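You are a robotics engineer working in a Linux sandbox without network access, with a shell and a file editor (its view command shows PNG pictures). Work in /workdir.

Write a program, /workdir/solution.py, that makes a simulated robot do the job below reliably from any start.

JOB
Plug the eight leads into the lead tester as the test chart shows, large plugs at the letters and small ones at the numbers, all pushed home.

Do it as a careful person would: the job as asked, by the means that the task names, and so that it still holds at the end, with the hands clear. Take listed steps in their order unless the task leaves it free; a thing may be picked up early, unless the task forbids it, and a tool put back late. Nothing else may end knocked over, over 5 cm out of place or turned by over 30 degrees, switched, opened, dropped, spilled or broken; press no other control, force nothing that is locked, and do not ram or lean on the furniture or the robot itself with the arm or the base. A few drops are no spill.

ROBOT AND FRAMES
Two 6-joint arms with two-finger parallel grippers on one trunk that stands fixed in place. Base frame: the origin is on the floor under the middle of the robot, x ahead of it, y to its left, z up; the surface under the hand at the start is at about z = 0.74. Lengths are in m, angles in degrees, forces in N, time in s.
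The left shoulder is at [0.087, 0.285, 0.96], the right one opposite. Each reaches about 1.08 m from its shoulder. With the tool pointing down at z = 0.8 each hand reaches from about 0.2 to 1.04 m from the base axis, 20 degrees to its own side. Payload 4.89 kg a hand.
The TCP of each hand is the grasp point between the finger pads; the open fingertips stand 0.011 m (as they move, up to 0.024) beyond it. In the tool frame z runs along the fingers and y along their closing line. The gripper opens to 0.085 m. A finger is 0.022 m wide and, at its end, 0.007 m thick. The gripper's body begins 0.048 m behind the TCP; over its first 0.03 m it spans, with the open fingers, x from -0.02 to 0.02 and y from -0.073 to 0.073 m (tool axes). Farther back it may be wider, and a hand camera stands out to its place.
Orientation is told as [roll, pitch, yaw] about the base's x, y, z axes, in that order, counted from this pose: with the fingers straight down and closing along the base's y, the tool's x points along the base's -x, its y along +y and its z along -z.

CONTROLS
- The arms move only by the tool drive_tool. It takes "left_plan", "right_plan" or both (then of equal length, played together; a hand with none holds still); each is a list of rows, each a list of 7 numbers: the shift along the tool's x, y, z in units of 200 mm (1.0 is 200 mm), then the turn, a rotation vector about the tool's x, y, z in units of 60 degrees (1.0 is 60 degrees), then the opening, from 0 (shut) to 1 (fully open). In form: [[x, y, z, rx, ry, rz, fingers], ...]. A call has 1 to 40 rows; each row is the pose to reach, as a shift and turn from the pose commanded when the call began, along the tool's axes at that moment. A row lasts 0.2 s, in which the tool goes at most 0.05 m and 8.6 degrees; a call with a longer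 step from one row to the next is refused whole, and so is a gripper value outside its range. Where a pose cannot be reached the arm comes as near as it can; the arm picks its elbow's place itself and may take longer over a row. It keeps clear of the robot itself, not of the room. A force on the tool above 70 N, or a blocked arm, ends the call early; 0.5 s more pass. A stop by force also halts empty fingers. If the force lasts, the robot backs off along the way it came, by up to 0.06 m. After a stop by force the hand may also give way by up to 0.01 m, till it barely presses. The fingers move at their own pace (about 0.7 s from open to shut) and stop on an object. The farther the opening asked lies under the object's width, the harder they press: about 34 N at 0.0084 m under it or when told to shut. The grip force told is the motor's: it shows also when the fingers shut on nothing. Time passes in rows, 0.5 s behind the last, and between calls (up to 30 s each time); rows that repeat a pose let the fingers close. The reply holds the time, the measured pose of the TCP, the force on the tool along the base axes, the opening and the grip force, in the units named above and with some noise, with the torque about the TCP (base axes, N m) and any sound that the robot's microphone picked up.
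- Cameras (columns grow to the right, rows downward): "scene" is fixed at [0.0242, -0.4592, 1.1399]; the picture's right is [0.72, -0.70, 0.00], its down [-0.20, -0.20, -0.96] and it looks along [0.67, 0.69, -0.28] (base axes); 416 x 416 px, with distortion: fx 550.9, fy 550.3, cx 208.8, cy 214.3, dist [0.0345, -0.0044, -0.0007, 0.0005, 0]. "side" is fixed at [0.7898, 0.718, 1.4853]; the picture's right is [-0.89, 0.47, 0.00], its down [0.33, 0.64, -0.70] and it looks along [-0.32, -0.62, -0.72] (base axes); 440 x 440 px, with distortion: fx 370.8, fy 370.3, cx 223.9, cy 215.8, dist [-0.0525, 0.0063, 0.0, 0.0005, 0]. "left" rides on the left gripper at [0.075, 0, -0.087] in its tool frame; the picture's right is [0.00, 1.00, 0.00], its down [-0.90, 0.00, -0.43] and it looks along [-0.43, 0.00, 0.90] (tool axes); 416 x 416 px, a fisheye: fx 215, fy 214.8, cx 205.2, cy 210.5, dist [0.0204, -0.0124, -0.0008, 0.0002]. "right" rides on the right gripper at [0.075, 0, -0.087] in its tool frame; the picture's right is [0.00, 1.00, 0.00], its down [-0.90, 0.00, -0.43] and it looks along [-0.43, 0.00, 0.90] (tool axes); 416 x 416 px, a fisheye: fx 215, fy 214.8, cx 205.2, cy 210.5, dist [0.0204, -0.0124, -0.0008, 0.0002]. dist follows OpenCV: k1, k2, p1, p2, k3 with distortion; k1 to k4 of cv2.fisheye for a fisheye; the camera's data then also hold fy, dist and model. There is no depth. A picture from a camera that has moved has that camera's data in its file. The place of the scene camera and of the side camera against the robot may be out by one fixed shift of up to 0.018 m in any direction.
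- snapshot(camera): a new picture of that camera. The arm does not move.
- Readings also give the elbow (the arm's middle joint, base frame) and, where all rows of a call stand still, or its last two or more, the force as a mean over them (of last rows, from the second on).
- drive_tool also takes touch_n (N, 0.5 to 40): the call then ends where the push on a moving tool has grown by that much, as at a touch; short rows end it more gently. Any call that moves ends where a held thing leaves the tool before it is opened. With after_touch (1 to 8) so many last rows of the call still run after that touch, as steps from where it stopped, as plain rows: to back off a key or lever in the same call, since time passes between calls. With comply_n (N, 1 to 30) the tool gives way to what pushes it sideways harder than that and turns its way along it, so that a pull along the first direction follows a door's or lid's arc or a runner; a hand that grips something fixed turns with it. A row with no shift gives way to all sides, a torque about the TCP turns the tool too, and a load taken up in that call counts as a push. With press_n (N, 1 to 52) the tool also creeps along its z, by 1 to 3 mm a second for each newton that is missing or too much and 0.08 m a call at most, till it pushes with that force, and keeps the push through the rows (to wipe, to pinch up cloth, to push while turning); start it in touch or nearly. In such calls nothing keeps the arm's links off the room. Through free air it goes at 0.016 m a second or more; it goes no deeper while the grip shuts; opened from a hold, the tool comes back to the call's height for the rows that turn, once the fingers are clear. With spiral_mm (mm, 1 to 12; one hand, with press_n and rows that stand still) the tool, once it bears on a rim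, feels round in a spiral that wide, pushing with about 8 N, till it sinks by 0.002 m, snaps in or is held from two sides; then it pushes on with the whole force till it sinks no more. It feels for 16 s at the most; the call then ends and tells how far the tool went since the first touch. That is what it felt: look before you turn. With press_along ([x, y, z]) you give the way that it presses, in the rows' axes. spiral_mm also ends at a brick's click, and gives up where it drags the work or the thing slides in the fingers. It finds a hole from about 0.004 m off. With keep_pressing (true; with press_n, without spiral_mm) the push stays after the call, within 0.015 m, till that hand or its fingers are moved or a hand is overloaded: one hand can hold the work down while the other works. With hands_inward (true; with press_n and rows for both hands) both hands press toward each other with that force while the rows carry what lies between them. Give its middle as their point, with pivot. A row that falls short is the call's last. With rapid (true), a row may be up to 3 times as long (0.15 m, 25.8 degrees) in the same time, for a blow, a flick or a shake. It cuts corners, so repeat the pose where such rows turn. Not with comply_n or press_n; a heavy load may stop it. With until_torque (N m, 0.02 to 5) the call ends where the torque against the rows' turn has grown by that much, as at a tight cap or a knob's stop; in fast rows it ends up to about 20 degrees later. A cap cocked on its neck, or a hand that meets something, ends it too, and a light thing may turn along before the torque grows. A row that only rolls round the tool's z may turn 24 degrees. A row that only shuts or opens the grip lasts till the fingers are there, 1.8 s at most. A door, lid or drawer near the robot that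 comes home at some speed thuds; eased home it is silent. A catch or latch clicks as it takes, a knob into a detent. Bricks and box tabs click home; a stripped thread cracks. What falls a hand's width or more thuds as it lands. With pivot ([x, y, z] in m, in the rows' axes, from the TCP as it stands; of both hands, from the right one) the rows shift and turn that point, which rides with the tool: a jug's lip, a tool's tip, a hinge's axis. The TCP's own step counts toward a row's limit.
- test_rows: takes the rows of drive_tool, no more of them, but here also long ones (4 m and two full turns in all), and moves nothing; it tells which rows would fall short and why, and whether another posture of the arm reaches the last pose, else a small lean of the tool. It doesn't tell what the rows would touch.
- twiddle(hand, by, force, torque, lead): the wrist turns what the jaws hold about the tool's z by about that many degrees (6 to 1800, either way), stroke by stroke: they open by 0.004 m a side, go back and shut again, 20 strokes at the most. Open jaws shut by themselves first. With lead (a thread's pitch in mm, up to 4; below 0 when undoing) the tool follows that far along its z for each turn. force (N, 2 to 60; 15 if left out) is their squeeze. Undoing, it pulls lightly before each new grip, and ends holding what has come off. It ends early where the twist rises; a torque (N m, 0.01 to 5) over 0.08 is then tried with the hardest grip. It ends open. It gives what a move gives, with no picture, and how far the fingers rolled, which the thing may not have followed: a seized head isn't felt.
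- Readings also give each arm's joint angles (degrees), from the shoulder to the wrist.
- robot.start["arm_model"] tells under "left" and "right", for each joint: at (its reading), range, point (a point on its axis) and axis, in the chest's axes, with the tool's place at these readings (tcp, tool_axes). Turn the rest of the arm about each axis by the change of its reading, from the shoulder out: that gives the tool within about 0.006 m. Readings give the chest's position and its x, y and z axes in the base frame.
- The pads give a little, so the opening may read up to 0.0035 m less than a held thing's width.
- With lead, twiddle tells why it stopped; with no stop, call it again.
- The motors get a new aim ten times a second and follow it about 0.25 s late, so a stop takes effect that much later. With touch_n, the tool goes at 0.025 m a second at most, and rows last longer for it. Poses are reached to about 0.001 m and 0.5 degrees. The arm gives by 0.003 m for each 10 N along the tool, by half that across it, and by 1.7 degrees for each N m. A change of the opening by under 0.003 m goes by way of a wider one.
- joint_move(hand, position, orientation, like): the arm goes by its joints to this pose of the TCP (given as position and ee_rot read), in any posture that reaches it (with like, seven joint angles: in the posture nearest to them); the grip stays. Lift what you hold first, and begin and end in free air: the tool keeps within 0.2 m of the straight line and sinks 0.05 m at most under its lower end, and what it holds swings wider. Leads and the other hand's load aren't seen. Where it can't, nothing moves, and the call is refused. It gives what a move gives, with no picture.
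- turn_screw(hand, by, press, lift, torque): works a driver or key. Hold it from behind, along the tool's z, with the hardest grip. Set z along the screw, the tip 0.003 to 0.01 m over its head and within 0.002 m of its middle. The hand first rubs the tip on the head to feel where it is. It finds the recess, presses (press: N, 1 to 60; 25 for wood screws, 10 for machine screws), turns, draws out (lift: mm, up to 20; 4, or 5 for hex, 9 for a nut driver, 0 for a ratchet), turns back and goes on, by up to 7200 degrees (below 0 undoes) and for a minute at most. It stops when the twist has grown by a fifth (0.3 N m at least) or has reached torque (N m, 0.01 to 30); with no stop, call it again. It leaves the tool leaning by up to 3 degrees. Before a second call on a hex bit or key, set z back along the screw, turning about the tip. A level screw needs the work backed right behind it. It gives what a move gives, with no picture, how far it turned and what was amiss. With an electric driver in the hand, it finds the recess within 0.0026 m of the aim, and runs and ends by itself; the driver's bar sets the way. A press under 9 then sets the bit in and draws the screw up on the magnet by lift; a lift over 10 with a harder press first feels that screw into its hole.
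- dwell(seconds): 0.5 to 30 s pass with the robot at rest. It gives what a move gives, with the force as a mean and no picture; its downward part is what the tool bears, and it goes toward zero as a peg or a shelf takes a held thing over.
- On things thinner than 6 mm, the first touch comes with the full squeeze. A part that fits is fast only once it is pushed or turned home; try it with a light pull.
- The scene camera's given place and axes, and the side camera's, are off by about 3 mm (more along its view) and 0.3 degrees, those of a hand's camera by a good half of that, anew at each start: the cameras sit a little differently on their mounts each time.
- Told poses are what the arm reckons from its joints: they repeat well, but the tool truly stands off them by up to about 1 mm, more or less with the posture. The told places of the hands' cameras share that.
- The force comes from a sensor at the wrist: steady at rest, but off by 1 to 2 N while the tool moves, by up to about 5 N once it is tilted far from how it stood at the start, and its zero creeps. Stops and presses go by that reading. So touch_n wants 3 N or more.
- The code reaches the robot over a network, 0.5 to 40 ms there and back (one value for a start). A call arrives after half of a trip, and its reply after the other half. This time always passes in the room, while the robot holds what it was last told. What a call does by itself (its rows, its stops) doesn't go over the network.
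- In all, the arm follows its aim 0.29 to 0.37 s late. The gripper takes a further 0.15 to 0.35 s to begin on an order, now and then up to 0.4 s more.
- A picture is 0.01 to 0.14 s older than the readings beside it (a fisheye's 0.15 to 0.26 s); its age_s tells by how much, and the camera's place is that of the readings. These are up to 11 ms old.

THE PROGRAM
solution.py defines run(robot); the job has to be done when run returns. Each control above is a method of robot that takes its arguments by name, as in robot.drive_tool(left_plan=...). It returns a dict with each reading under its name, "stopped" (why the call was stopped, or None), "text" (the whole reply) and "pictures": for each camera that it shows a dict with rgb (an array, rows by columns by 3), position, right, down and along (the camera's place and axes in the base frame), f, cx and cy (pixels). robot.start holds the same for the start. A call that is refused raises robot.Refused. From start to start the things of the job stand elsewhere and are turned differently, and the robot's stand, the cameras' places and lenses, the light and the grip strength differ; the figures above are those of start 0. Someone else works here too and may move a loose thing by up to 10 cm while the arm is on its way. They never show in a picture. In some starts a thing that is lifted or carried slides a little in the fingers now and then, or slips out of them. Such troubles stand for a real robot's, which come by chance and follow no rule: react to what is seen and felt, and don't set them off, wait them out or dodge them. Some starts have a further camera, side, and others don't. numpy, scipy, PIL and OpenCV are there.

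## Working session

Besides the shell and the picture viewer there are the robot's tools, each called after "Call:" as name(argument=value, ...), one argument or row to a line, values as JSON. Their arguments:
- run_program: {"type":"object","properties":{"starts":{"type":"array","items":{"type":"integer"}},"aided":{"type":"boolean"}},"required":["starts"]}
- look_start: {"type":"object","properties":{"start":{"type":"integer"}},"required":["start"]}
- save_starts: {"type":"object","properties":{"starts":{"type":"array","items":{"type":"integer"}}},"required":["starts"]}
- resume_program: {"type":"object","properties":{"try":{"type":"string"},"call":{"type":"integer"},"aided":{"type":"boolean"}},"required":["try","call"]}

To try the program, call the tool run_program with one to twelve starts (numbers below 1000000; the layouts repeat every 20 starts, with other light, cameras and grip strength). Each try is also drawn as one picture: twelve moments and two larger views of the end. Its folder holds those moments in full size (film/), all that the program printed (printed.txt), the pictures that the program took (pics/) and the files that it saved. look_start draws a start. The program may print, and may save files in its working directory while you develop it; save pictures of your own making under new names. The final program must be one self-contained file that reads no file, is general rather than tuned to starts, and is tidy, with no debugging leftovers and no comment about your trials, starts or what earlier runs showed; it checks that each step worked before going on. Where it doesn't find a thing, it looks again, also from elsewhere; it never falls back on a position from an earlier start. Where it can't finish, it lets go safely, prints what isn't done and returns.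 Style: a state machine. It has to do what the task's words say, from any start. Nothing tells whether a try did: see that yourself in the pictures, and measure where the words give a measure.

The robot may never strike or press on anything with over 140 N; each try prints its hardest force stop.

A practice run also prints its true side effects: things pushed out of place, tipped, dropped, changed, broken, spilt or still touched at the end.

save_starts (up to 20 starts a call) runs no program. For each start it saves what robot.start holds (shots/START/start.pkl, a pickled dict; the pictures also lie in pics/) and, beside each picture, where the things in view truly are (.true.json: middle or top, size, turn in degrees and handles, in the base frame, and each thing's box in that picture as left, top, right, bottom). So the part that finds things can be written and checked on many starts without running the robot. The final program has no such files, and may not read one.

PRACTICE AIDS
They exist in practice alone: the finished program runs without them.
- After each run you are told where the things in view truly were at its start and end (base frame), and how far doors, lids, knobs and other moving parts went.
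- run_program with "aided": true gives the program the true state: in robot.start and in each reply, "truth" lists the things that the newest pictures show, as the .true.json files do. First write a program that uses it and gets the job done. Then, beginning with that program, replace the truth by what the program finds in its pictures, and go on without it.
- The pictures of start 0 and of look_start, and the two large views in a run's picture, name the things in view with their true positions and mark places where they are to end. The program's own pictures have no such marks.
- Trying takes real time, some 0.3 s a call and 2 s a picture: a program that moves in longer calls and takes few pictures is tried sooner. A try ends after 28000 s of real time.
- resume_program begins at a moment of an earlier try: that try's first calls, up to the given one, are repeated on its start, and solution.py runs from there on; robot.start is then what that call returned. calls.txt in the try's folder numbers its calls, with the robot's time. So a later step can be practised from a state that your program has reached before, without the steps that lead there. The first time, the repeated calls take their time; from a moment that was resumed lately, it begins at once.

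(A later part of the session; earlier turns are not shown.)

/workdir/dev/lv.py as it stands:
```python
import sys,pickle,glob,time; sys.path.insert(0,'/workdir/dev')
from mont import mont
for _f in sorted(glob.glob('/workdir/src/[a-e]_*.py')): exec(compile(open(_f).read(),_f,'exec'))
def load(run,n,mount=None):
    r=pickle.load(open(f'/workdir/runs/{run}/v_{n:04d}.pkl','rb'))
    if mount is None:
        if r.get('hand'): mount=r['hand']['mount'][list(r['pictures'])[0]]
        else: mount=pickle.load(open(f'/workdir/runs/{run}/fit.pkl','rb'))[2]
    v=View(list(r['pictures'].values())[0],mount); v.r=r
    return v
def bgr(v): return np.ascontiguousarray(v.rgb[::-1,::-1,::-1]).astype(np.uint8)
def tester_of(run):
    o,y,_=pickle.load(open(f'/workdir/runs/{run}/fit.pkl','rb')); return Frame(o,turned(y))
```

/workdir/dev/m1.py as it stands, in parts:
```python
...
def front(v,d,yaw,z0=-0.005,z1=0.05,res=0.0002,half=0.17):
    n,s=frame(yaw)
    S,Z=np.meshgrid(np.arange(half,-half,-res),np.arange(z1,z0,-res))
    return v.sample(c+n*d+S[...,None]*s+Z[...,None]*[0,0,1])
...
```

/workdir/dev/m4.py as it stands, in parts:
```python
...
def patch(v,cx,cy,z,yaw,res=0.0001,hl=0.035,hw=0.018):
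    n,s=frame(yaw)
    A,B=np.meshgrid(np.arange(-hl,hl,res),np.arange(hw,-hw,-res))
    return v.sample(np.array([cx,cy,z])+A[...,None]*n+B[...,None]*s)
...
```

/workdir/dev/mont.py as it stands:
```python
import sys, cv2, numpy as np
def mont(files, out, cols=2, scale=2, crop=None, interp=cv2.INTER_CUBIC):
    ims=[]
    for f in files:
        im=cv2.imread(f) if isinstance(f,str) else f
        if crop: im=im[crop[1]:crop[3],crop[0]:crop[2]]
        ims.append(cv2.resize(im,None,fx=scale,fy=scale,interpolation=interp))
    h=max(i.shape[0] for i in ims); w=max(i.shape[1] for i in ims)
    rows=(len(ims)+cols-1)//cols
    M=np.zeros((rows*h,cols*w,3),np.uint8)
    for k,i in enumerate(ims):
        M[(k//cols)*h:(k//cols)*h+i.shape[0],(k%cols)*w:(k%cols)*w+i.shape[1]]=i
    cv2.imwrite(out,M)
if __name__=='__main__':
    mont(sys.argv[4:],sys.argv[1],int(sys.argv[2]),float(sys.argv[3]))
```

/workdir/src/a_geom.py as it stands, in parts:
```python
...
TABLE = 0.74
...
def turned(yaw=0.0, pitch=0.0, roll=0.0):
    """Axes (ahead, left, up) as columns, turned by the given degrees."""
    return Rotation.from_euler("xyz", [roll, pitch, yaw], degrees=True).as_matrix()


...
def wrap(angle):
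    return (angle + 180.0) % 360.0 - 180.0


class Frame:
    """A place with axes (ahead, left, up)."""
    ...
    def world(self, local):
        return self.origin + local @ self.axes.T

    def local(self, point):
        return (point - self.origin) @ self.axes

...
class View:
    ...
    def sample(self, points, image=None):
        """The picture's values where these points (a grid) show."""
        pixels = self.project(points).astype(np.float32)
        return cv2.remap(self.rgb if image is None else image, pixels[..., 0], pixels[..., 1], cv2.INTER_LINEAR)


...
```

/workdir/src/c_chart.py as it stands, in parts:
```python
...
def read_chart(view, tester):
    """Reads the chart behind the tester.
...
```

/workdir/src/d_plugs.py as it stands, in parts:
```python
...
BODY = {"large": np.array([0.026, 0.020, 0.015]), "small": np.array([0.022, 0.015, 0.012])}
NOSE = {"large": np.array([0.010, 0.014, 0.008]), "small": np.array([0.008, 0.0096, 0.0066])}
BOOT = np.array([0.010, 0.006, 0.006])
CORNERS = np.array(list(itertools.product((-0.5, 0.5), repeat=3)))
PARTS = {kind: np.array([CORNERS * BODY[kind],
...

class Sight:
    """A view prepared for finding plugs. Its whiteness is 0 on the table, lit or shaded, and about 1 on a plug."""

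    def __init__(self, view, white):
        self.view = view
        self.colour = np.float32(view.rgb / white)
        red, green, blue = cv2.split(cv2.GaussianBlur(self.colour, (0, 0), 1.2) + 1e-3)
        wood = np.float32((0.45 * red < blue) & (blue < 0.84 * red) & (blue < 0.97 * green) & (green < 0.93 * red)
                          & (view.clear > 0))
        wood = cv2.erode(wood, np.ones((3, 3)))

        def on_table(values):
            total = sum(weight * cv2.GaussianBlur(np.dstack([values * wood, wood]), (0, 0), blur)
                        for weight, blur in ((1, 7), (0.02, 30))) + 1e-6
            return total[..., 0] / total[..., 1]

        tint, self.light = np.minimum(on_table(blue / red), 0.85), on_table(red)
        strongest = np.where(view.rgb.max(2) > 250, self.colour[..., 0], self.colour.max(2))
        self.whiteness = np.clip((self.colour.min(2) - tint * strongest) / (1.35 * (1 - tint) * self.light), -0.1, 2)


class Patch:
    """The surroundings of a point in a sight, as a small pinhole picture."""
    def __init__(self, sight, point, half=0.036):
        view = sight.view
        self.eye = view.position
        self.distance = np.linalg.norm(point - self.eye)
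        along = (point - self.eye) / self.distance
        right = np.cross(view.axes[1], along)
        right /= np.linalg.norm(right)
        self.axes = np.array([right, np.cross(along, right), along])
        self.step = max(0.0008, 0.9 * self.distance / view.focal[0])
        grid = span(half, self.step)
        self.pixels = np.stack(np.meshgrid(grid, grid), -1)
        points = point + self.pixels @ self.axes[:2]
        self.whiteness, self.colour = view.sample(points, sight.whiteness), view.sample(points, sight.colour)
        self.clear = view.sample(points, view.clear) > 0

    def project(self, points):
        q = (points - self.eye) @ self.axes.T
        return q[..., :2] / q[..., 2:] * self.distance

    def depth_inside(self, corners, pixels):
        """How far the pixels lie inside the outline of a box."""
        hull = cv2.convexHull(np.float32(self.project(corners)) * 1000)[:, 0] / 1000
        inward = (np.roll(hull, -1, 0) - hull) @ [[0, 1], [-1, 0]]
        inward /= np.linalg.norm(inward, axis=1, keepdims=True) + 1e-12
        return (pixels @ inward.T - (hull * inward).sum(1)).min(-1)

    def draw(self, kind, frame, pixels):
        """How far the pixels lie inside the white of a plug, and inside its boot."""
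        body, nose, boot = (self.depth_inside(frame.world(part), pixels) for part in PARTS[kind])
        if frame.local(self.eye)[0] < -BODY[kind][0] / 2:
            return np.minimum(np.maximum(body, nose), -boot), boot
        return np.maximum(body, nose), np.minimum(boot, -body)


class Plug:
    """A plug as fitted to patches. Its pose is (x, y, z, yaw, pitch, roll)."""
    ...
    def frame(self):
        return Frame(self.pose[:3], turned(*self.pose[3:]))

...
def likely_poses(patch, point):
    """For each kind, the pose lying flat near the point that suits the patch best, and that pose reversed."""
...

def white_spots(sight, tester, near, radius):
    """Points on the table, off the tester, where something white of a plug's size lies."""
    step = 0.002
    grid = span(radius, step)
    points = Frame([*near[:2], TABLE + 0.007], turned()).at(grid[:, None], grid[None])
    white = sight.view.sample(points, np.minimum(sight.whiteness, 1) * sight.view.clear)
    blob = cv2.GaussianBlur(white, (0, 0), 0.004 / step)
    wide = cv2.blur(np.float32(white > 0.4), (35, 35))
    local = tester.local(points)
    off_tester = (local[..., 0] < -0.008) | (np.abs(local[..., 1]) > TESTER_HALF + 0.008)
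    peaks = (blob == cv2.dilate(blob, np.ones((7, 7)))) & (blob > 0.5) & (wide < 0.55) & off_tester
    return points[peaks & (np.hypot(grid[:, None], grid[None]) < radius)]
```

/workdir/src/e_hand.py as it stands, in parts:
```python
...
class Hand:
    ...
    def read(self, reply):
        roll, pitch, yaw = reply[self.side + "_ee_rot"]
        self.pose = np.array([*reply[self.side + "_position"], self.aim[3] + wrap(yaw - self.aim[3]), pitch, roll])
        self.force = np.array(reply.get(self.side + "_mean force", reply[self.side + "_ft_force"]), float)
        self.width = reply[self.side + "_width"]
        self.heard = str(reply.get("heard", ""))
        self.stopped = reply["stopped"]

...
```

View /workdir/v/a.png

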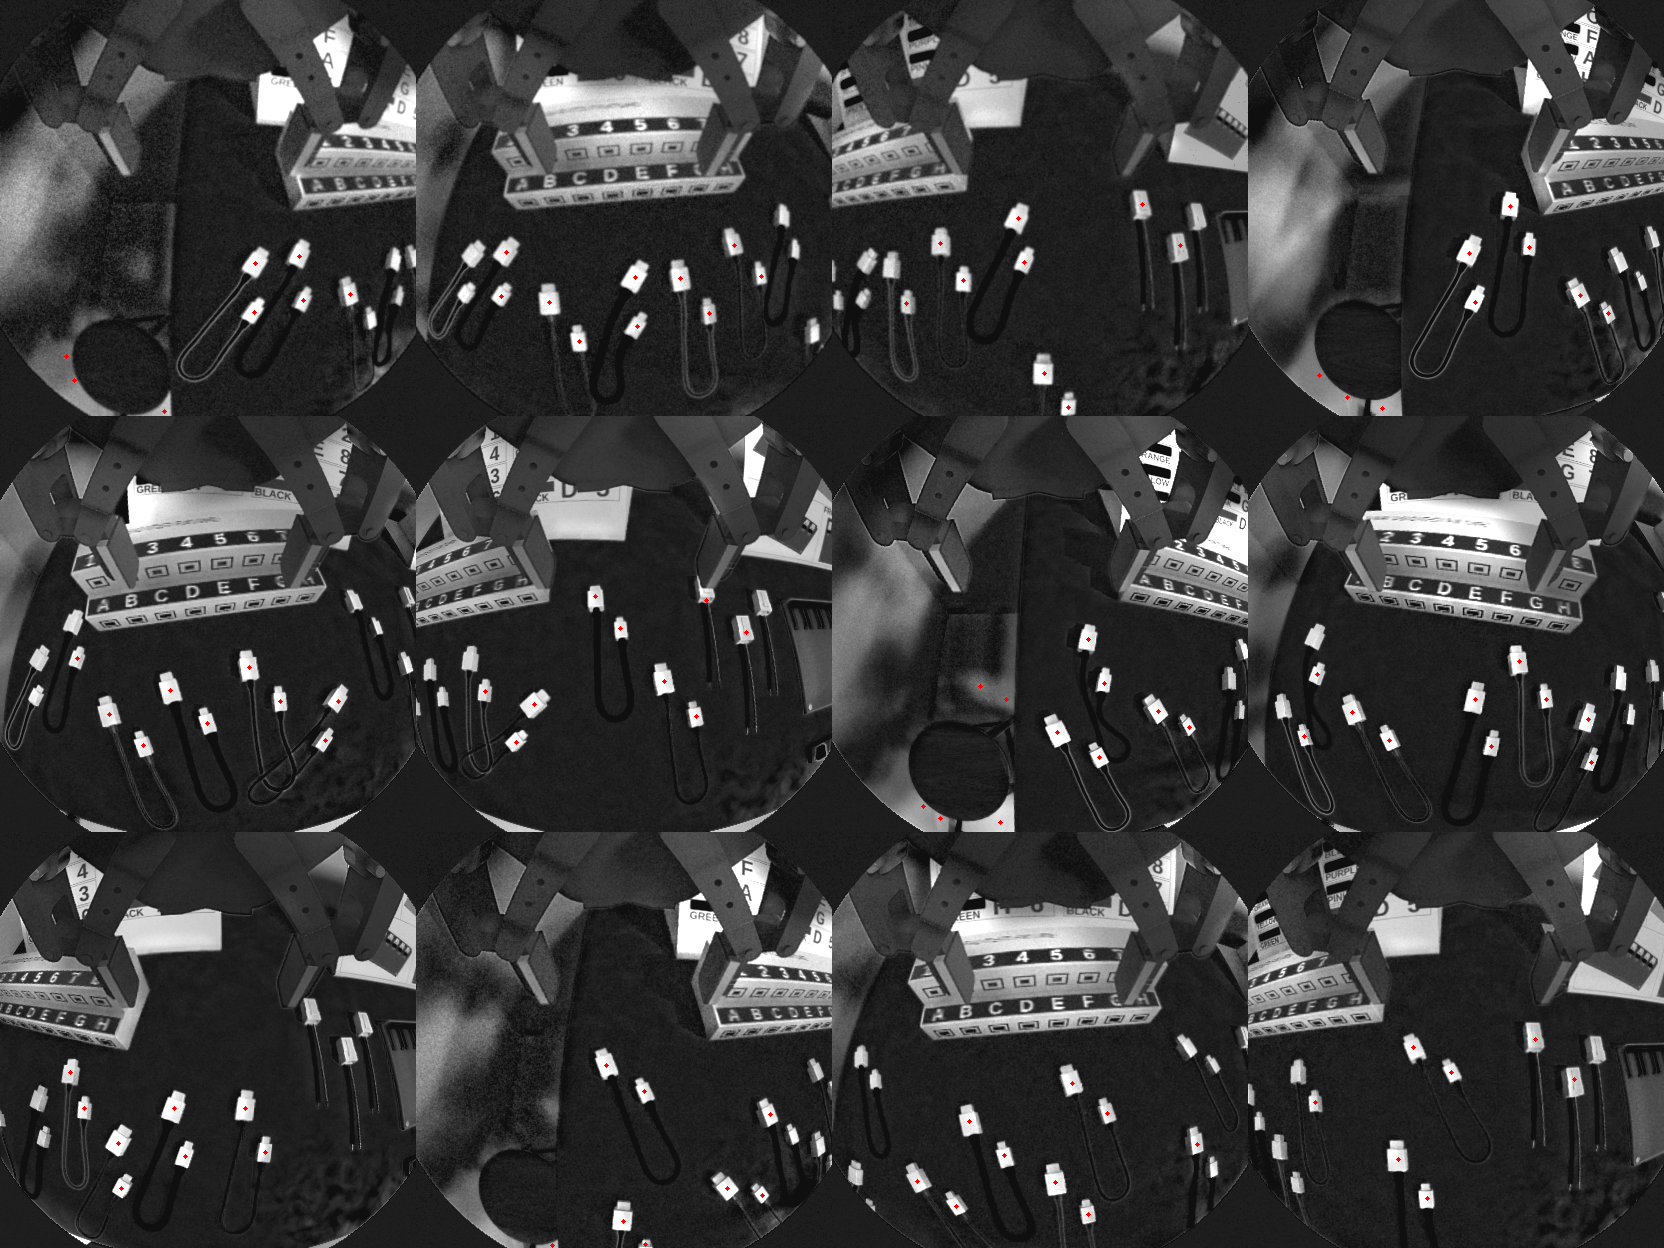

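```bash
cd /workdir && cat > dev/t5.py <<'E'
from lv import *
np.set_printoptions(linewidth=200,precision=2,suppress=True)
NAMES='red orange yellow green blue purple pink black'.split()
for run in ['008_start3','008_start17']:
    t=tester_of(run); white,cols,_=read_chart(load(run,5),t)
    for n in (15,17,19):
        v=load(run,n); s=Sight(v,white); t0=time.time()
        T=[x for x in v.r['truth'] if 'plug' in x['name']]
        for p in white_spots(s,t,v.position,0.22):
            P=Patch(s,p)
            H=list(likely_poses(P,p))
            F=sorted((Plug(k,pose,[P],[.003,.003,0,10,0,0]) for k,sc,pose in H),key=lambda f:f.miss)
            f=F[0]
            if f.miss==np.inf: print('inf'); continue
            d=np.linalg.norm(cols-f.colour,axis=1); o=np.argsort(d)
            x=min(T,key=lambda x:np.linalg.norm(np.array(x['centre'])-f.pose[:3]))
            e=(f.pose[:3]-x['centre'])*1000
            print(f.kind,NAMES[o[0]].ljust(6),d[o[:2]],f.colour,np.array([g.miss for g in F])*100,np.array([h[1] for h in H]), (x['name'][:3],e,round(wrap(f.pose[3]-x['yaw']-90))) if np.linalg.norm(e)<15 else '')
        print(run,n,time.time()-t0)
E
cd dev && python t5.py
```

```text
small black  [0.41 0.75] [0. 0. 0.] [18.21 19.05 21.51 21.57] [0.69 0.67 0.77 0.76] 
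large pink   [0.44 0.73] [0.94 0.93 0.93] [21.27 24.8  25.37 27.12] [0.51 0.48 0.62 0.55] 
small pink   [0.58 0.83] [1.03 1.03 1.02] [29.98 30.02 30.46 33.77] [0.59 0.55 0.59 0.56] 
small blue   [0.17 0.24] [0.27 0.41 0.7 ] [ 7.19 16.98 33.69 36.92] [0.79 0.73 0.96 0.86] ('blu', array([0.26, 0.61, 0.  ]), 1)
small black  [0.22 0.31] [0.41 0.36 0.31] [16.74 17.6  18.21 24.77] [0.89 0.8  0.89 0.85] 
small red    [0.19 0.42] [0.67 0.31 0.3 ] [11.69 20.72 38.71 41.81] [0.75 0.69 0.95 0.84] ('red', array([ 1.32, -0.35,  0.  ]), -1)
large blue   [0.16 0.22] [0.32 0.45 0.73] [ 9.67 17.36 22.84 24.5 ] [0.94 0.85 0.8  0.77] ('blu', array([0.53, 0.63, 0.5 ]), 1)
large red    [0.21 0.42] [0.64 0.29 0.29] [12.43 19.   20.27 20.59] [0.93 0.82 0.89 0.83] ('red', array([0.49, 0.45, 0.5 ]), -1)
008_start3 15 1.4160575866699219
small black  [0.11 0.48] [0.2  0.18 0.16] [ 6.83 16.18 33.9  34.66] [0.78 0.77 0.96 0.87] 
small orange [0.23 0.3 ] [0.8  0.66 0.21] [ 5.73 16.09 32.79 35.51] [0.8  0.76 0.98 0.86] ('yel', array([1.05, 0.53, 0.  ]), -1)
small purple [0.13 0.38] [0.47 0.33 0.6 ] [12.36 19.11 37.31 38.53] [0.75 0.72 0.92 0.86] 
small red    [0.13 0.42] [0.71 0.25 0.21] [ 6.48 16.76 30.91 33.5 ] [0.8  0.78 0.98 0.86] ('red', array([0.86, 1.14, 0.  ]), 0)
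large black  [0.04 0.38] [0.26 0.25 0.25] [ 7.74 17.54 24.07 25.08] [0.95 0.84 0.8  0.76] 
small green  [0.14 0.3 ] [0.32 0.51 0.34] [17.15 22.55 39.57 42.38] [0.74 0.7  0.9  0.83] ('gre', array([ 1.15, -1.11,  0.  ]), -3)
large purple [0.15 0.38] [0.47 0.36 0.59] [11.67 18.   20.64 21.02] [0.92 0.86 0.85 0.82] 
large orange [0.23 0.25] [0.84 0.71 0.26] [ 6.75 17.01 24.32 27.87] [0.98 0.85 0.78 0.73] ('yel', array([0.72, 1.18, 0.5 ]), 0)
large red    [0.13 0.38] [0.72 0.31 0.29] [ 6.48 16.83 24.48 25.49] [0.98 0.84 0.82 0.71] ('red', array([-0.38,  1.97,  0.5 ]), -1)
large green  [0.13 0.33] [0.33 0.53 0.34] [15.8  17.19 18.95 22.67] [0.9  0.82 0.89 0.84] ('gre', array([ 0.17, -0.71,  0.5 ]), -1)
008_start3 17 1.7585103511810303
small black  [0.41 0.74] [0. 0. 0.] [11.16 16.42 26.97 31.25] [0.77 0.75 0.95 0.87] 
large pink   [0.15 0.38] [0.83 0.5  0.65] [10.91 18.62 23.66 23.76] [0.95 0.84 0.78 0.74] 
small purple [0.09 0.37] [0.52 0.38 0.65] [11.68 19.25 33.73 34.91] [0.79 0.76 0.95 0.85] 
small green  [0.1  0.39] [0.33 0.59 0.38] [ 6.35 16.54 31.22 34.68] [0.81 0.74 0.98 0.86] ('gre', array([1.21, 1.73, 0.  ]), 1)
small orange [0.14 0.34] [0.94 0.57 0.33] [ 6.99 16.06 29.2  33.87] [0.82 0.75 0.95 0.87] ('ora', array([1.22, 1.12, 0.  ]), 0)
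large pink   [0.28 0.48] [0.8  0.72 0.61] [16.91 18.43 22.48 24.43] [0.86 0.85 0.77 0.75] 
large green  [0.08 0.39] [0.32 0.6  0.36] [ 7.18 18.06 21.74 22.78] [0.95 0.84 0.84 0.79] ('gre', array([0.01, 1.38, 0.5 ]), 1)
large orange [0.13 0.31] [1.   0.59 0.33] [ 8.06 19.38 20.96 24.1 ] [0.94 0.83 0.79 0.78] ('ora', array([0.86, 1.18, 0.5 ]), 1)
large pink   [0.27 0.5 ] [0.78 0.74 0.68] [16.47 17.18 26.41 26.58] [0.86 0.86 0.74 0.74] 
008_start3 19 1.4812870025634766
small pink   [1.54 1.59] [1.96 1.62 1.17] [ 8.66 15.08 15.2  20.1 ] [0.48 0.44 0.62 0.59] 
small black  [0.38 0.73] [0. 0. 0.] [10.54 19.41 20.58 20.83] [0.43 0.4  0.58 0.54] ('blu', array([-1.87, -1.66,  0.  ]), 3)
large blue   [0.26 0.27] [0.25 0.38 0.67] [12.92 20.14 23.5  25.06] [0.93 0.82 0.77 0.72] ('blu', array([-1.51, -0.78,  0.5 ]), 1)
small black  [0.28 0.3 ] [0.41 0.38 0.34] [18.46 22.22 36.6  40.7 ] [0.72 0.71 0.9  0.84] 
large black  [0.25 0.29] [0.38 0.36 0.35] [16.58 19.07 20.51 23.65] [0.9  0.82 0.85 0.8 ] 
small green  [0.36 0.37] [0.56 0.47 0.33] [15.74 19.05 23.92 29.71] [0.85 0.78 0.87 0.81] ('yel', array([ 1.22, -6.11, -1.  ]), 8)
small red    [0.05 0.35] [0.77 0.26 0.23] [ 8.43 18.46 38.13 41.37] [0.75 0.7  0.94 0.86] ('red', array([ 1.2 , -0.42,  0.  ]), 1)
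large red    [0.04 0.35] [0.78 0.25 0.22] [ 8.44 18.29 22.09 23.67] [0.93 0.84 0.8  0.77] ('red', array([-0.13,  0.19,  0.5 ]), 1)
008_start17 15 1.2140295505523682
small purple [0.18 0.42] [0.44 0.28 0.59] [ 9.19 17.51 35.89 37.95] [0.75 0.75 0.95 0.87] 
small black  [0.04 0.42] [0.23 0.21 0.2 ] [13.09 21.67 39.09 39.65] [0.73 0.73 0.94 0.83] 
large black  [0.02 0.41] [0.23 0.22 0.21] [11.21 18.91 20.9  21.34] [0.94 0.82 0.84 0.77] 
large purple [0.15 0.42] [0.48 0.34 0.6 ] [ 8.11 17.43 24.3  24.5 ] [0.94 0.85 0.76 0.71] 
small red    [0.37 0.4 ] [0.6  0.47 0.39] [16.54 19.62 24.9  30.92] [0.84 0.76 0.87 0.82] ('ora', array([ 0.04, -7.02, -1.  ]), 8)
small yellow [0.13 0.29] [0.94 0.8  0.27] [ 7.84 18.38 38.52 40.19] [0.75 0.72 0.97 0.85] ('yel', array([ 1.31, -0.49,  0.  ]), 0)
large yellow [0.09 0.3 ] [0.95 0.81 0.24] [ 7.38 19.46 22.84 23.52] [0.97 0.84 0.84 0.76] ('yel', array([-0.08, -0.41,  0.5 ]), 2)
small green  [0.09 0.34] [0.28 0.54 0.32] [11.85 19.7  41.02 43.3 ] [0.73 0.69 0.95 0.85] ('gre', array([ 1.39, -0.8 ,  0.  ]), 0)
large green  [0.17 0.24] [0.23 0.46 0.26] [ 8.71 17.96 21.74 22.58] [0.98 0.86 0.84 0.78] ('gre', array([ 0.5 , -1.35,  0.5 ]), 0)
008_start17 17 1.4259390830993652
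small orange [0.17 0.27] [0.84 0.48 0.26] [ 9.03 18.86 36.1  38.93] [0.75 0.75 0.94 0.85] ('ora', array([ 0.3 , -0.92,  0.  ]), 0)
large orange [0.13 0.32] [0.95 0.56 0.3 ] [ 5.86 17.4  25.83 26.46] [0.97 0.84 0.76 0.7 ] ('ora', array([ 0.  , -0.86,  0.5 ]), 0)
small green  [0.08 0.35] [0.29 0.55 0.33] [11.54 20.93 36.98 40.  ] [0.77 0.72 0.96 0.84] ('gre', array([0.21, 1.12, 0.  ]), 0)
large pink   [0.32 0.46] [0.74 0.67 0.57] [17.54 17.73 23.17 24.77] [0.86 0.82 0.76 0.74] 
small pink   [0.1  0.45] [0.91 0.5  0.68] [ 8.02 17.35 35.66 39.61] [0.76 0.71 0.97 0.86] 
large pink   [0.11 0.43] [0.9  0.49 0.68] [ 7.11 17.2  19.58 23.79] [0.96 0.86 0.81 0.79] 
large pink   [0.29 0.54] [0.81 0.78 0.72] [16.03 17.03 29.11 29.56] [0.88 0.87 0.72 0.72] 
008_start17 19 1.219456672668457
```

```bash
cd /workdir && cat > dev/t6.py <<'E'
from lv import *
np.set_printoptions(linewidth=200,precision=1,suppress=True)
ims=[];E=[]
for run in ['008_start3','008_start5','008_start8','008_start17']:
    t=tester_of(run); white,cols,_=read_chart(load(run,5),t)
    for n,nm in ((21,'green lead small plug'),(25,'yellow lead large plug'),(29,'yellow lead small plug')):
        V=[load(run,n),load(run,n+2)]; t0=time.time()
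        x=[x for x in V[0].r['truth'] if x['name']==nm][0]; kind=nm.split()[2]
        c=np.array(x['centre']); c[2]=TABLE+BODY[kind][2]/2
        P=[Patch(Sight(v,white),c) for v in V]
        f=Plug(kind,[*(c+[.002,-.002,.003]),x['yaw']+95,8,10],P,[.005,.005,.005,15,20,30])
        e=np.r_[(f.pose[:3]-c)@turned(f.pose[3])*1000,wrap(f.pose[3]-x['yaw']-90),f.pose[4:]]; E.append(e)
        print(run,kind,e,round(f.miss,3),f.colour*100,round(time.time()-t0,2))
        for p in P:
            im=cv2.resize(cv2.cvtColor(np.uint8(np.clip(p.whiteness*150+30,0,255)),cv2.COLOR_GRAY2BGR),(270,270),interpolation=cv2.INTER_CUBIC)
            sc=270/(len(p.pixels)*p.step)
            for part in PARTS[kind]:
                cv2.polylines(im,[np.int32((cv2.convexHull(np.float32(p.project(f.frame.world(part))))*sc+134.5)*16)],True,(0,0,255),1,cv2.LINE_AA,4)
            ims.append(im[::-1,::-1].copy())
print(np.mean(E,0),np.std(E,0))
mont(ims,'/workdir/v/a.png',6,1)
E
cd dev && python t6.py
```

```text
008_start3 small [ 1.3  1.8  0.7  1.6  6.5 33.1] 0.123 [28.  57.2 33.7] 0.25
008_start3 large [0.5 1.8 1.1 0.7 7.  6.1] 0.106 [89.8 76.7 26.7] 0.23
008_start3 small [0.8 1.6 0.9 0.4 5.4 6.8] 0.095 [88.4 73.4 21.1] 0.18
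008_start5 small [1.7 0.6 0.5 0.6 5.2 5.3] 0.096 [28.2 58.3 35.4] 0.17
008_start5 large [ 0.5  0.9 -0.4  0.8  3.4  5.5] 0.091 [97.7 83.2 22. ] 0.2
008_start5 small [ 1.8  0.9  1.   2.   7.5 25.6] 0.121 [101.8  86.8  23.6] 0.21
008_start8 small [-0.2 -0.1 -0.1  0.8  4.1  3.8] 0.088 [22.5 50.2 28.9] 0.17
008_start8 large [-0.4 -0.2 -0.1  1.4  5.7  4.6] 0.11 [88.1 73.5 19.6] 0.19
008_start8 small [0.9 0.4 0.5 1.7 7.  5.3] 0.109 [86.9 72.1 16.8] 0.18
008_start17 small [1.  0.5 0.  1.2 5.  5.3] 0.097 [25.1 58.  31.8] 0.16
008_start17 large [-0.2 -0.3  0.9  1.8  5.4  4.7] 0.091 [90.5 76.8 20.4] 0.21
008_start17 small [ 1.1 -0.6  0.9  1.8  6.4  5. ] 0.093 [90.4 75.7 20.1] 0.16
[0.7 0.6 0.5 1.2 5.7 9.3] [0.7 0.8 0.5 0.5 1.2 9.1]
```

View /workdir/v/a.png

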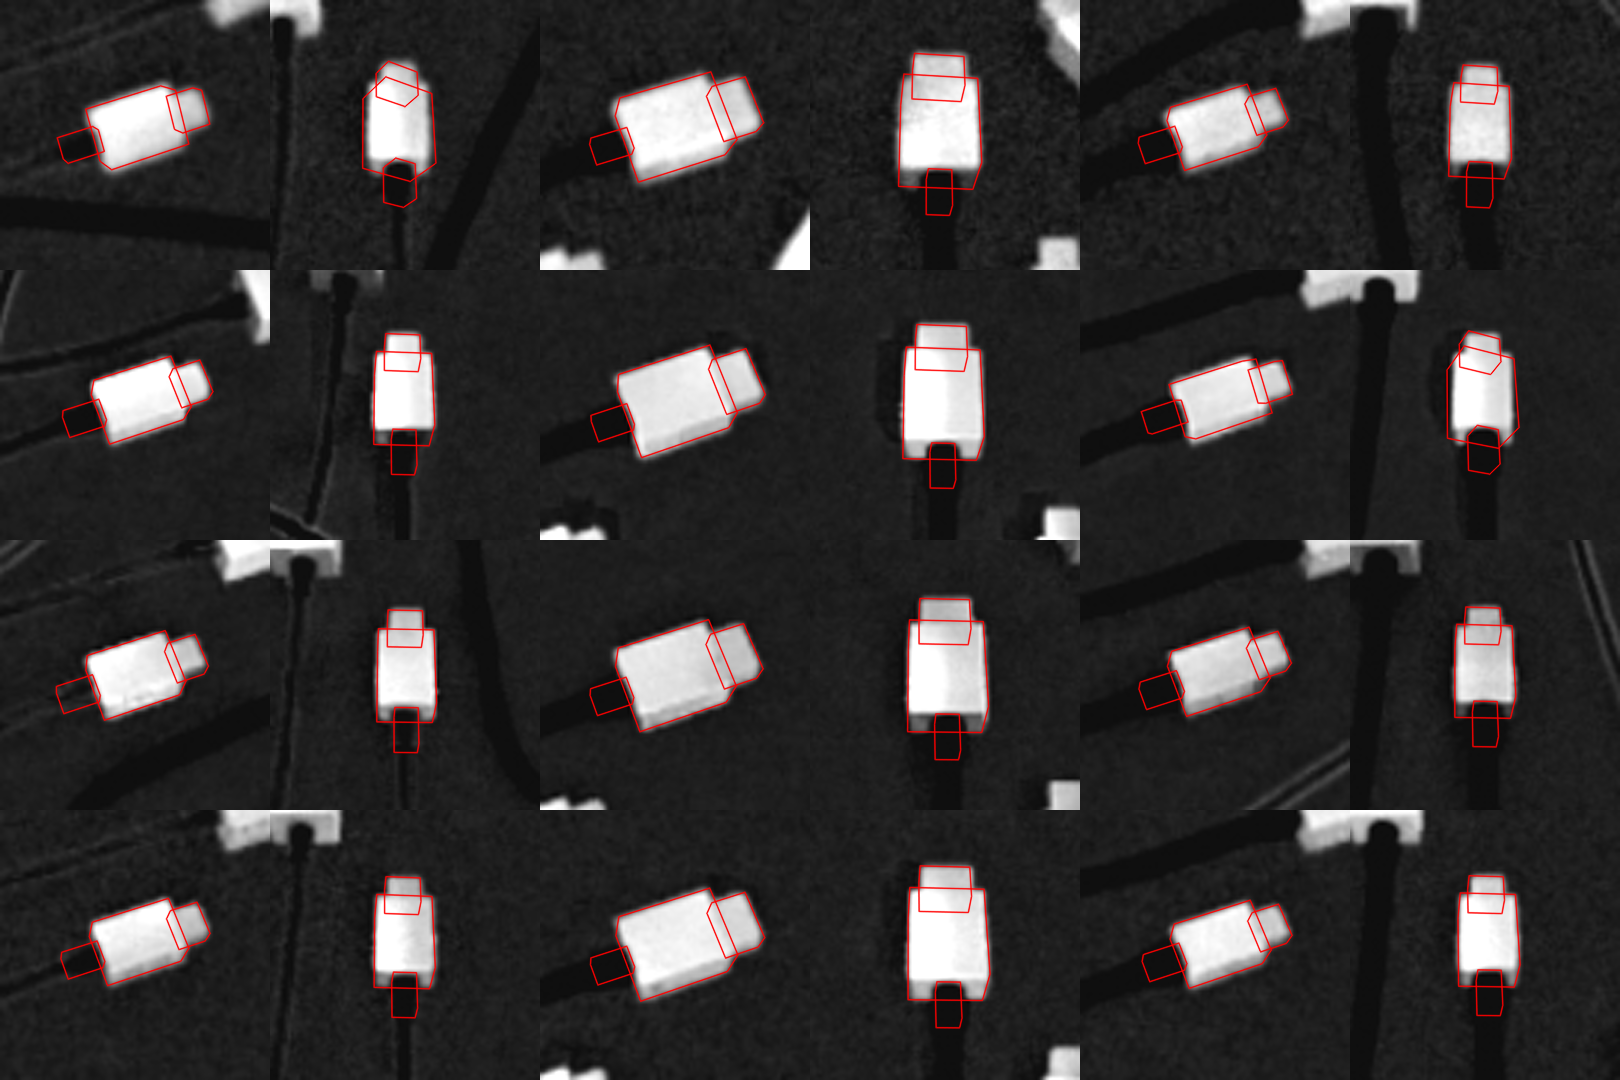

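```bash
cd /workdir && python - <<'E'
s=open('src/d_plugs.py').read()
a=s.index('CORNERS = '); b=s.index('class Sight')
s=s[:a]+'''SQUARE = np.array([(0.5, -0.5, -0.5), (0.5, 0.5, -0.5), (0.5, 0.5, 0.5), (0.5, -0.5, 0.5)])
BOX = np.array([np.roll(SQUARE, axis, 1) for axis in range(3)])      # one face across each axis


def plug_boxes(kind):
    """Middles and sizes of a plug's nose, body and boot."""
    sizes = np.array([NOSE[kind], BODY[kind], BOOT])
    return np.outer((sizes[:, 0] + BODY[kind][0]) / 2 * [1, 0, -1], [1, 0, 0]), sizes


'''+s[b:]
a=s.index('    def depth_inside'); b=s.index('def white_spots')
s=s[:a]+'''    def draw(self, kind, frame, pixels, blur=1.0):
        """A plug's share of each pixel: that of its white faces across each of its axes, and that of its boot."""
        middles, sizes = plug_boxes(kind)
        eye = frame.local(self.eye)
        facing = np.where(eye > middles, 1, -1)
        corners = self.project(frame.world(middles[:, None, None] + BOX * (sizes * facing)[:, None, None]))
        inward = (np.roll(corners, -1, 2) - corners) @ [[0, -1], [1, 0]] * facing.prod(1)[:, None, None, None]
        inward /= np.linalg.norm(inward, axis=-1, keepdims=True) * 1.15 * blur * self.step
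        edges = np.tanh(np.float32(inward) @ np.float32(pixels.T) - np.float32((corners * inward).sum(-1))[..., None])
        nose, body, boot = (np.maximum(edges[:, :, 0] + edges[:, :, 2], 0)
                            * np.maximum(edges[:, :, 1] + edges[:, :, 3], 0) / 4)

        def over(front, back):
            return back * np.maximum(1 - front.sum(0), 0)

        if eye[0] < -BODY[kind][0] / 2:
            return over(boot, body + over(body, nose)), boot.sum(0)
        white = nose + over(nose, body) if eye[0] > BODY[kind][0] / 2 else body + over(body, nose)
        return white, over(white, boot).sum(0)

    def zone(self, kind, frame):
        """The pixels on and closely round a plug."""
        return self.draw(kind, frame, self.pixels, 0.003 / self.step)[0].sum(0) > 0.04


def shading(frame, eye):
    """How bright a plug's faces usually are."""
    return 0.65 + 0.35 * np.sign(frame.local(eye)) * frame.axes[2]


class Plug:
    """A plug as fitted to patches. Its pose is (x, y, z, yaw, pitch, roll)."""

    def __init__(self, kind, pose, patches, spread):
        """`spread` tells how far each figure of the pose may lie from the given one; 0 keeps it."""
        self.kind, self.pose = kind, np.array(pose, float)
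        spread = np.array(spread, float)
        first, free = self.pose.copy(), spread > 0
        self.likeness = 0.0
        for _ in range(2):
            zones = [patch.zone(kind, self.frame) & patch.clear for patch in patches]
            if min(zone.sum() for zone in zones) < 100:
                return

            def misses(x):
                self.pose[free] = first[free] + (x - 10) * spread[free]
                return np.concatenate([np.subtract(*self.compare(*pair)) for pair in zip(patches, zones)] + [0.15 * (x - 10)])

            fit = least_squares(misses, 10 + (self.pose - first)[free] / spread[free], loss="soft_l1", f_scale=0.15,
                                diff_step=0.001, xtol=2e-4, ftol=2e-4, max_nfev=20)
        self.miss = float(np.abs(misses(fit.x)).mean())
        self.likeness = min(np.corrcoef(*self.compare(*pair))[0, 1] for pair in zip(patches, zones))
        self.colour = np.mean([self.boot_colour(patch) for patch in patches], 0)

    @property
    def frame(self):
        return Frame(self.pose[:3], turned(*self.pose[3:]))

    def compare(self, patch, zone):
        """The whiteness as seen and as drawn, each face of the drawing about as bright as it is seen."""
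        frame = self.frame
        faces, seen = patch.draw(self.kind, frame, patch.pixels[zone])[0], patch.whiteness[zone]
        usual = shading(frame, patch.eye)
        seen = seen / max(seen @ (usual @ faces) / (np.sum((usual @ faces) ** 2) + 1e-6), 0.55)
        return seen, np.linalg.solve(faces @ faces.T + 3 * np.eye(3), faces @ seen + 3 * usual) @ faces

    def boot_colour(self, patch):
        faces, boot = patch.draw(self.kind, self.frame, patch.pixels, 1.5)
        top = faces[np.argmax(shading(self.frame, patch.eye))]
        return np.average(patch.colour, 0, boot ** 6 + 1e-20) / np.average(patch.colour, 0, top ** 6 + 1e-20)


def likely_poses(patch, point):
    """For each kind, how well the best pose lying flat near the point suits the patch, and that pose."""
    margin = int(0.008 / patch.step)
    side = math.isqrt(len(patch.pixels))
    pixels = patch.pixels.reshape(side, side, 2)[margin:-margin, margin:-margin]
    seen = (patch.whiteness * patch.clear).reshape(side, side)
    for kind in BODY:
        middle = patch.eye + (point - patch.eye) * (TABLE + BODY[kind][2] / 2 - patch.eye[2]) / (point - patch.eye)[2]
        tries = []
        for yaw in range(-180, 180, 12):
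            frame = Frame(middle, turned(yaw))
            drawn = shading(frame, patch.eye) @ patch.draw(kind, frame, pixels.reshape(-1, 2), 1.2)[0]
            drawn = np.float32(drawn.reshape(pixels.shape[:2]))
            zone = np.float32(cv2.GaussianBlur(drawn, (0, 0), 0.003 / patch.step) > 0.04)
            score = cv2.matchTemplate(seen, drawn, cv2.TM_CCOEFF_NORMED, mask=zone)
            _, top, _, (col, row) = cv2.minMaxLoc(np.nan_to_num(score, nan=0, posinf=0, neginf=0))
            ray = middle - patch.eye + (np.array([col, row]) - margin) * patch.step @ patch.axes[:2]
            tries.append((top, [*(patch.eye + ray * (middle - patch.eye)[2] / ray[2]), yaw, 0, 0]))
        yield kind, *max(tries)


'''+s[b:]
s=s.replace('''        self.pixels = np.stack(np.meshgrid(grid, grid), -1)
        points = point + self.pixels @ self.axes[:2]
        self.whiteness, self.colour = view.sample(points, sight.whiteness), view.sample(points, sight.colour)
        self.clear = view.sample(points, view.clear) > 0
''','''        pixels = np.stack(np.meshgrid(grid, grid), -1)
        points = point + pixels @ self.axes[:2]
        self.pixels = pixels.reshape(-1, 2)
        self.whiteness = view.sample(points, sight.whiteness).ravel()
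        self.colour = view.sample(points, sight.colour).reshape(-1, 3)
        self.clear = view.sample(points, view.clear).ravel() > 0
''')
open('src/d_plugs.py','w').write(s)
E
cat > dev/t6.py <<'E'
from lv import *
import lv
np.set_printoptions(linewidth=200,precision=1,suppress=True)
ims=[];E=[];D=[]
for run in ['008_start3','008_start5','008_start8','008_start17']:
    t=tester_of(run); white,cols,_=read_chart(load(run,5),t)
    for n,nm in ((21,'green lead small plug'),(25,'yellow lead large plug'),(29,'yellow lead small plug')):
        V=[load(run,n),load(run,n+2)]; t0=time.time()
        x=[x for x in V[0].r['truth'] if x['name']==nm][0]; kind=nm.split()[2]
        c=np.array(x['centre']); c[2]=TABLE+BODY[kind][2]/2
        P=[Patch(Sight(v,white),c) for v in V]
        f=Plug(kind,[*(c+[.002,-.002,.003]),x['yaw']+95,8,10],P,[.005,.005,.005,15,20,30])
        e=np.r_[(f.pose[:3]-c)@turned(f.pose[3])*1000,wrap(f.pose[3]-x['yaw']-90),f.pose[4:]]; E.append(e)
        print(run,kind,e,round(f.miss,3),round(f.likeness,3),f.colour*100,round(time.time()-t0,2))
        D.append((kind,f.pose.copy(),P))
        for p in P:
            n=math.isqrt(len(p.pixels)); z=p.zone(kind,f.frame); a,b=f.compare(p,z); r=np.zeros(n*n); r[z]=a-b
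            ims.append(cv2.resize(cv2.cvtColor(np.uint8(np.clip(r.reshape(n,n)*300+128,0,255)),cv2.COLOR_GRAY2BGR),(270,270),interpolation=cv2.INTER_NEAREST)[::-1,::-1].copy())
print(np.mean(E,0),np.std(E,0))
mont(ims,'/workdir/v/a.png',6,1)
if len(sys.argv)>1:
  for kind in BODY:
    sub=[d for d in D if d[0]==kind]
    F=[Plug(k,[*p[:4],0,0],P,[.005,.005,.005,15,0,0]) for k,p,P in sub]
    Z=[[p.zone(kind,f.frame) for p in d[2]] for f,d in zip(F,sub)]
    x0=np.r_[BODY[kind],NOSE[kind],BOOT[1:]]*1000
    P0=[f.pose.copy() for f in F]
    def res(x):
        BODY[kind][:]=x[:3]/1000; NOSE[kind][:]=x[3:6]/1000; BOOT[1:]=x[6:8]/1000
        out=[]
        for i,(f,d,z) in enumerate(zip(F,sub,Z)):
            f.pose[:4]=P0[i][:4]+(x[8+4*i:12+4*i]-10)*[.001,.001,.001,1]
            out+=[np.subtract(*f.compare(*pr)) for pr in zip(d[2],z)]
        return np.concatenate(out)
    r=least_squares(res,np.r_[x0,np.full(4*len(F),10.)],diff_step=0.002,loss='soft_l1',f_scale=.15)
    print(kind,r.x[:8],np.abs(r.fun).mean(),np.array([f.pose[2]-TABLE for f in F])*1000)
E
cd dev && python t6.py 1
```

```text
008_start3 small [ 0.7  1.5  0.1 -0.5 -0.3 70.1] 0.065 0.967 [28.1 54.7 32.4] 0.22
008_start3 large [-0.7  1.3  1.2  0.1  2.1 -0.5] 0.057 0.983 [89.9 76.5 26.7] 0.19
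008_start3 small [0.3 1.6 0.2 0.2 0.7 5.4] 0.055 0.985 [87.1 72.2 21.1] 0.17
008_start5 small [ 1.   0.2  0.5 -0.1  1.7 -1.8] 0.064 0.974 [29.1 57.4 35.3] 0.17
008_start5 large [ 0.   0.7 -0.5  0.3  0.6  0.6] 0.071 0.96 [95.2 81.  22.1] 0.18
008_start5 small [ 1.5  0.7 -0.2  0.7  2.5  0.7] 0.063 0.973 [100.4  85.5  23.7] 0.17
008_start8 small [-0.8 -0.2 -0.1  0.3  1.8  1.9] 0.065 0.979 [22.7 48.7 28.1] 0.17
008_start8 large [-1.3 -0.3 -0.3  0.7  1.6  1.9] 0.069 0.976 [87.1 72.5 20.5] 0.2
008_start8 small [ 0.3  0.3 -0.1  0.7  2.2  2.1] 0.065 0.984 [84.4 70.  16.6] 0.18
008_start17 small [ 0.6  0.4 -0.4  0.5  2.1  1.3] 0.07 0.971 [25.3 56.3 30.9] 0.18
008_start17 large [-0.8 -0.5  0.6  1.   1.9  1.7] 0.063 0.97 [87.9 74.3 20.3] 0.19
008_start17 small [ 0.5 -0.7  0.3  1.   2.2  0.8] 0.056 0.982 [88.3 73.9 20.2] 0.18
[0.1 0.4 0.1 0.4 1.6 7. ] [ 0.8  0.7  0.5  0.4  0.8 19.1]
large [25.8 20.2 13.3  9.7 13.9  6.9  8.7 11. ] 0.06090544252037681 [9.1 7.7 7.8 8.7]
small [22.1 15.2 10.4  7.5  8.5  6.   8.  10.7] 0.0571522830379266 [6.3 7.1 6.8 6.3 6.6 6.5 6.1 6.8]
```

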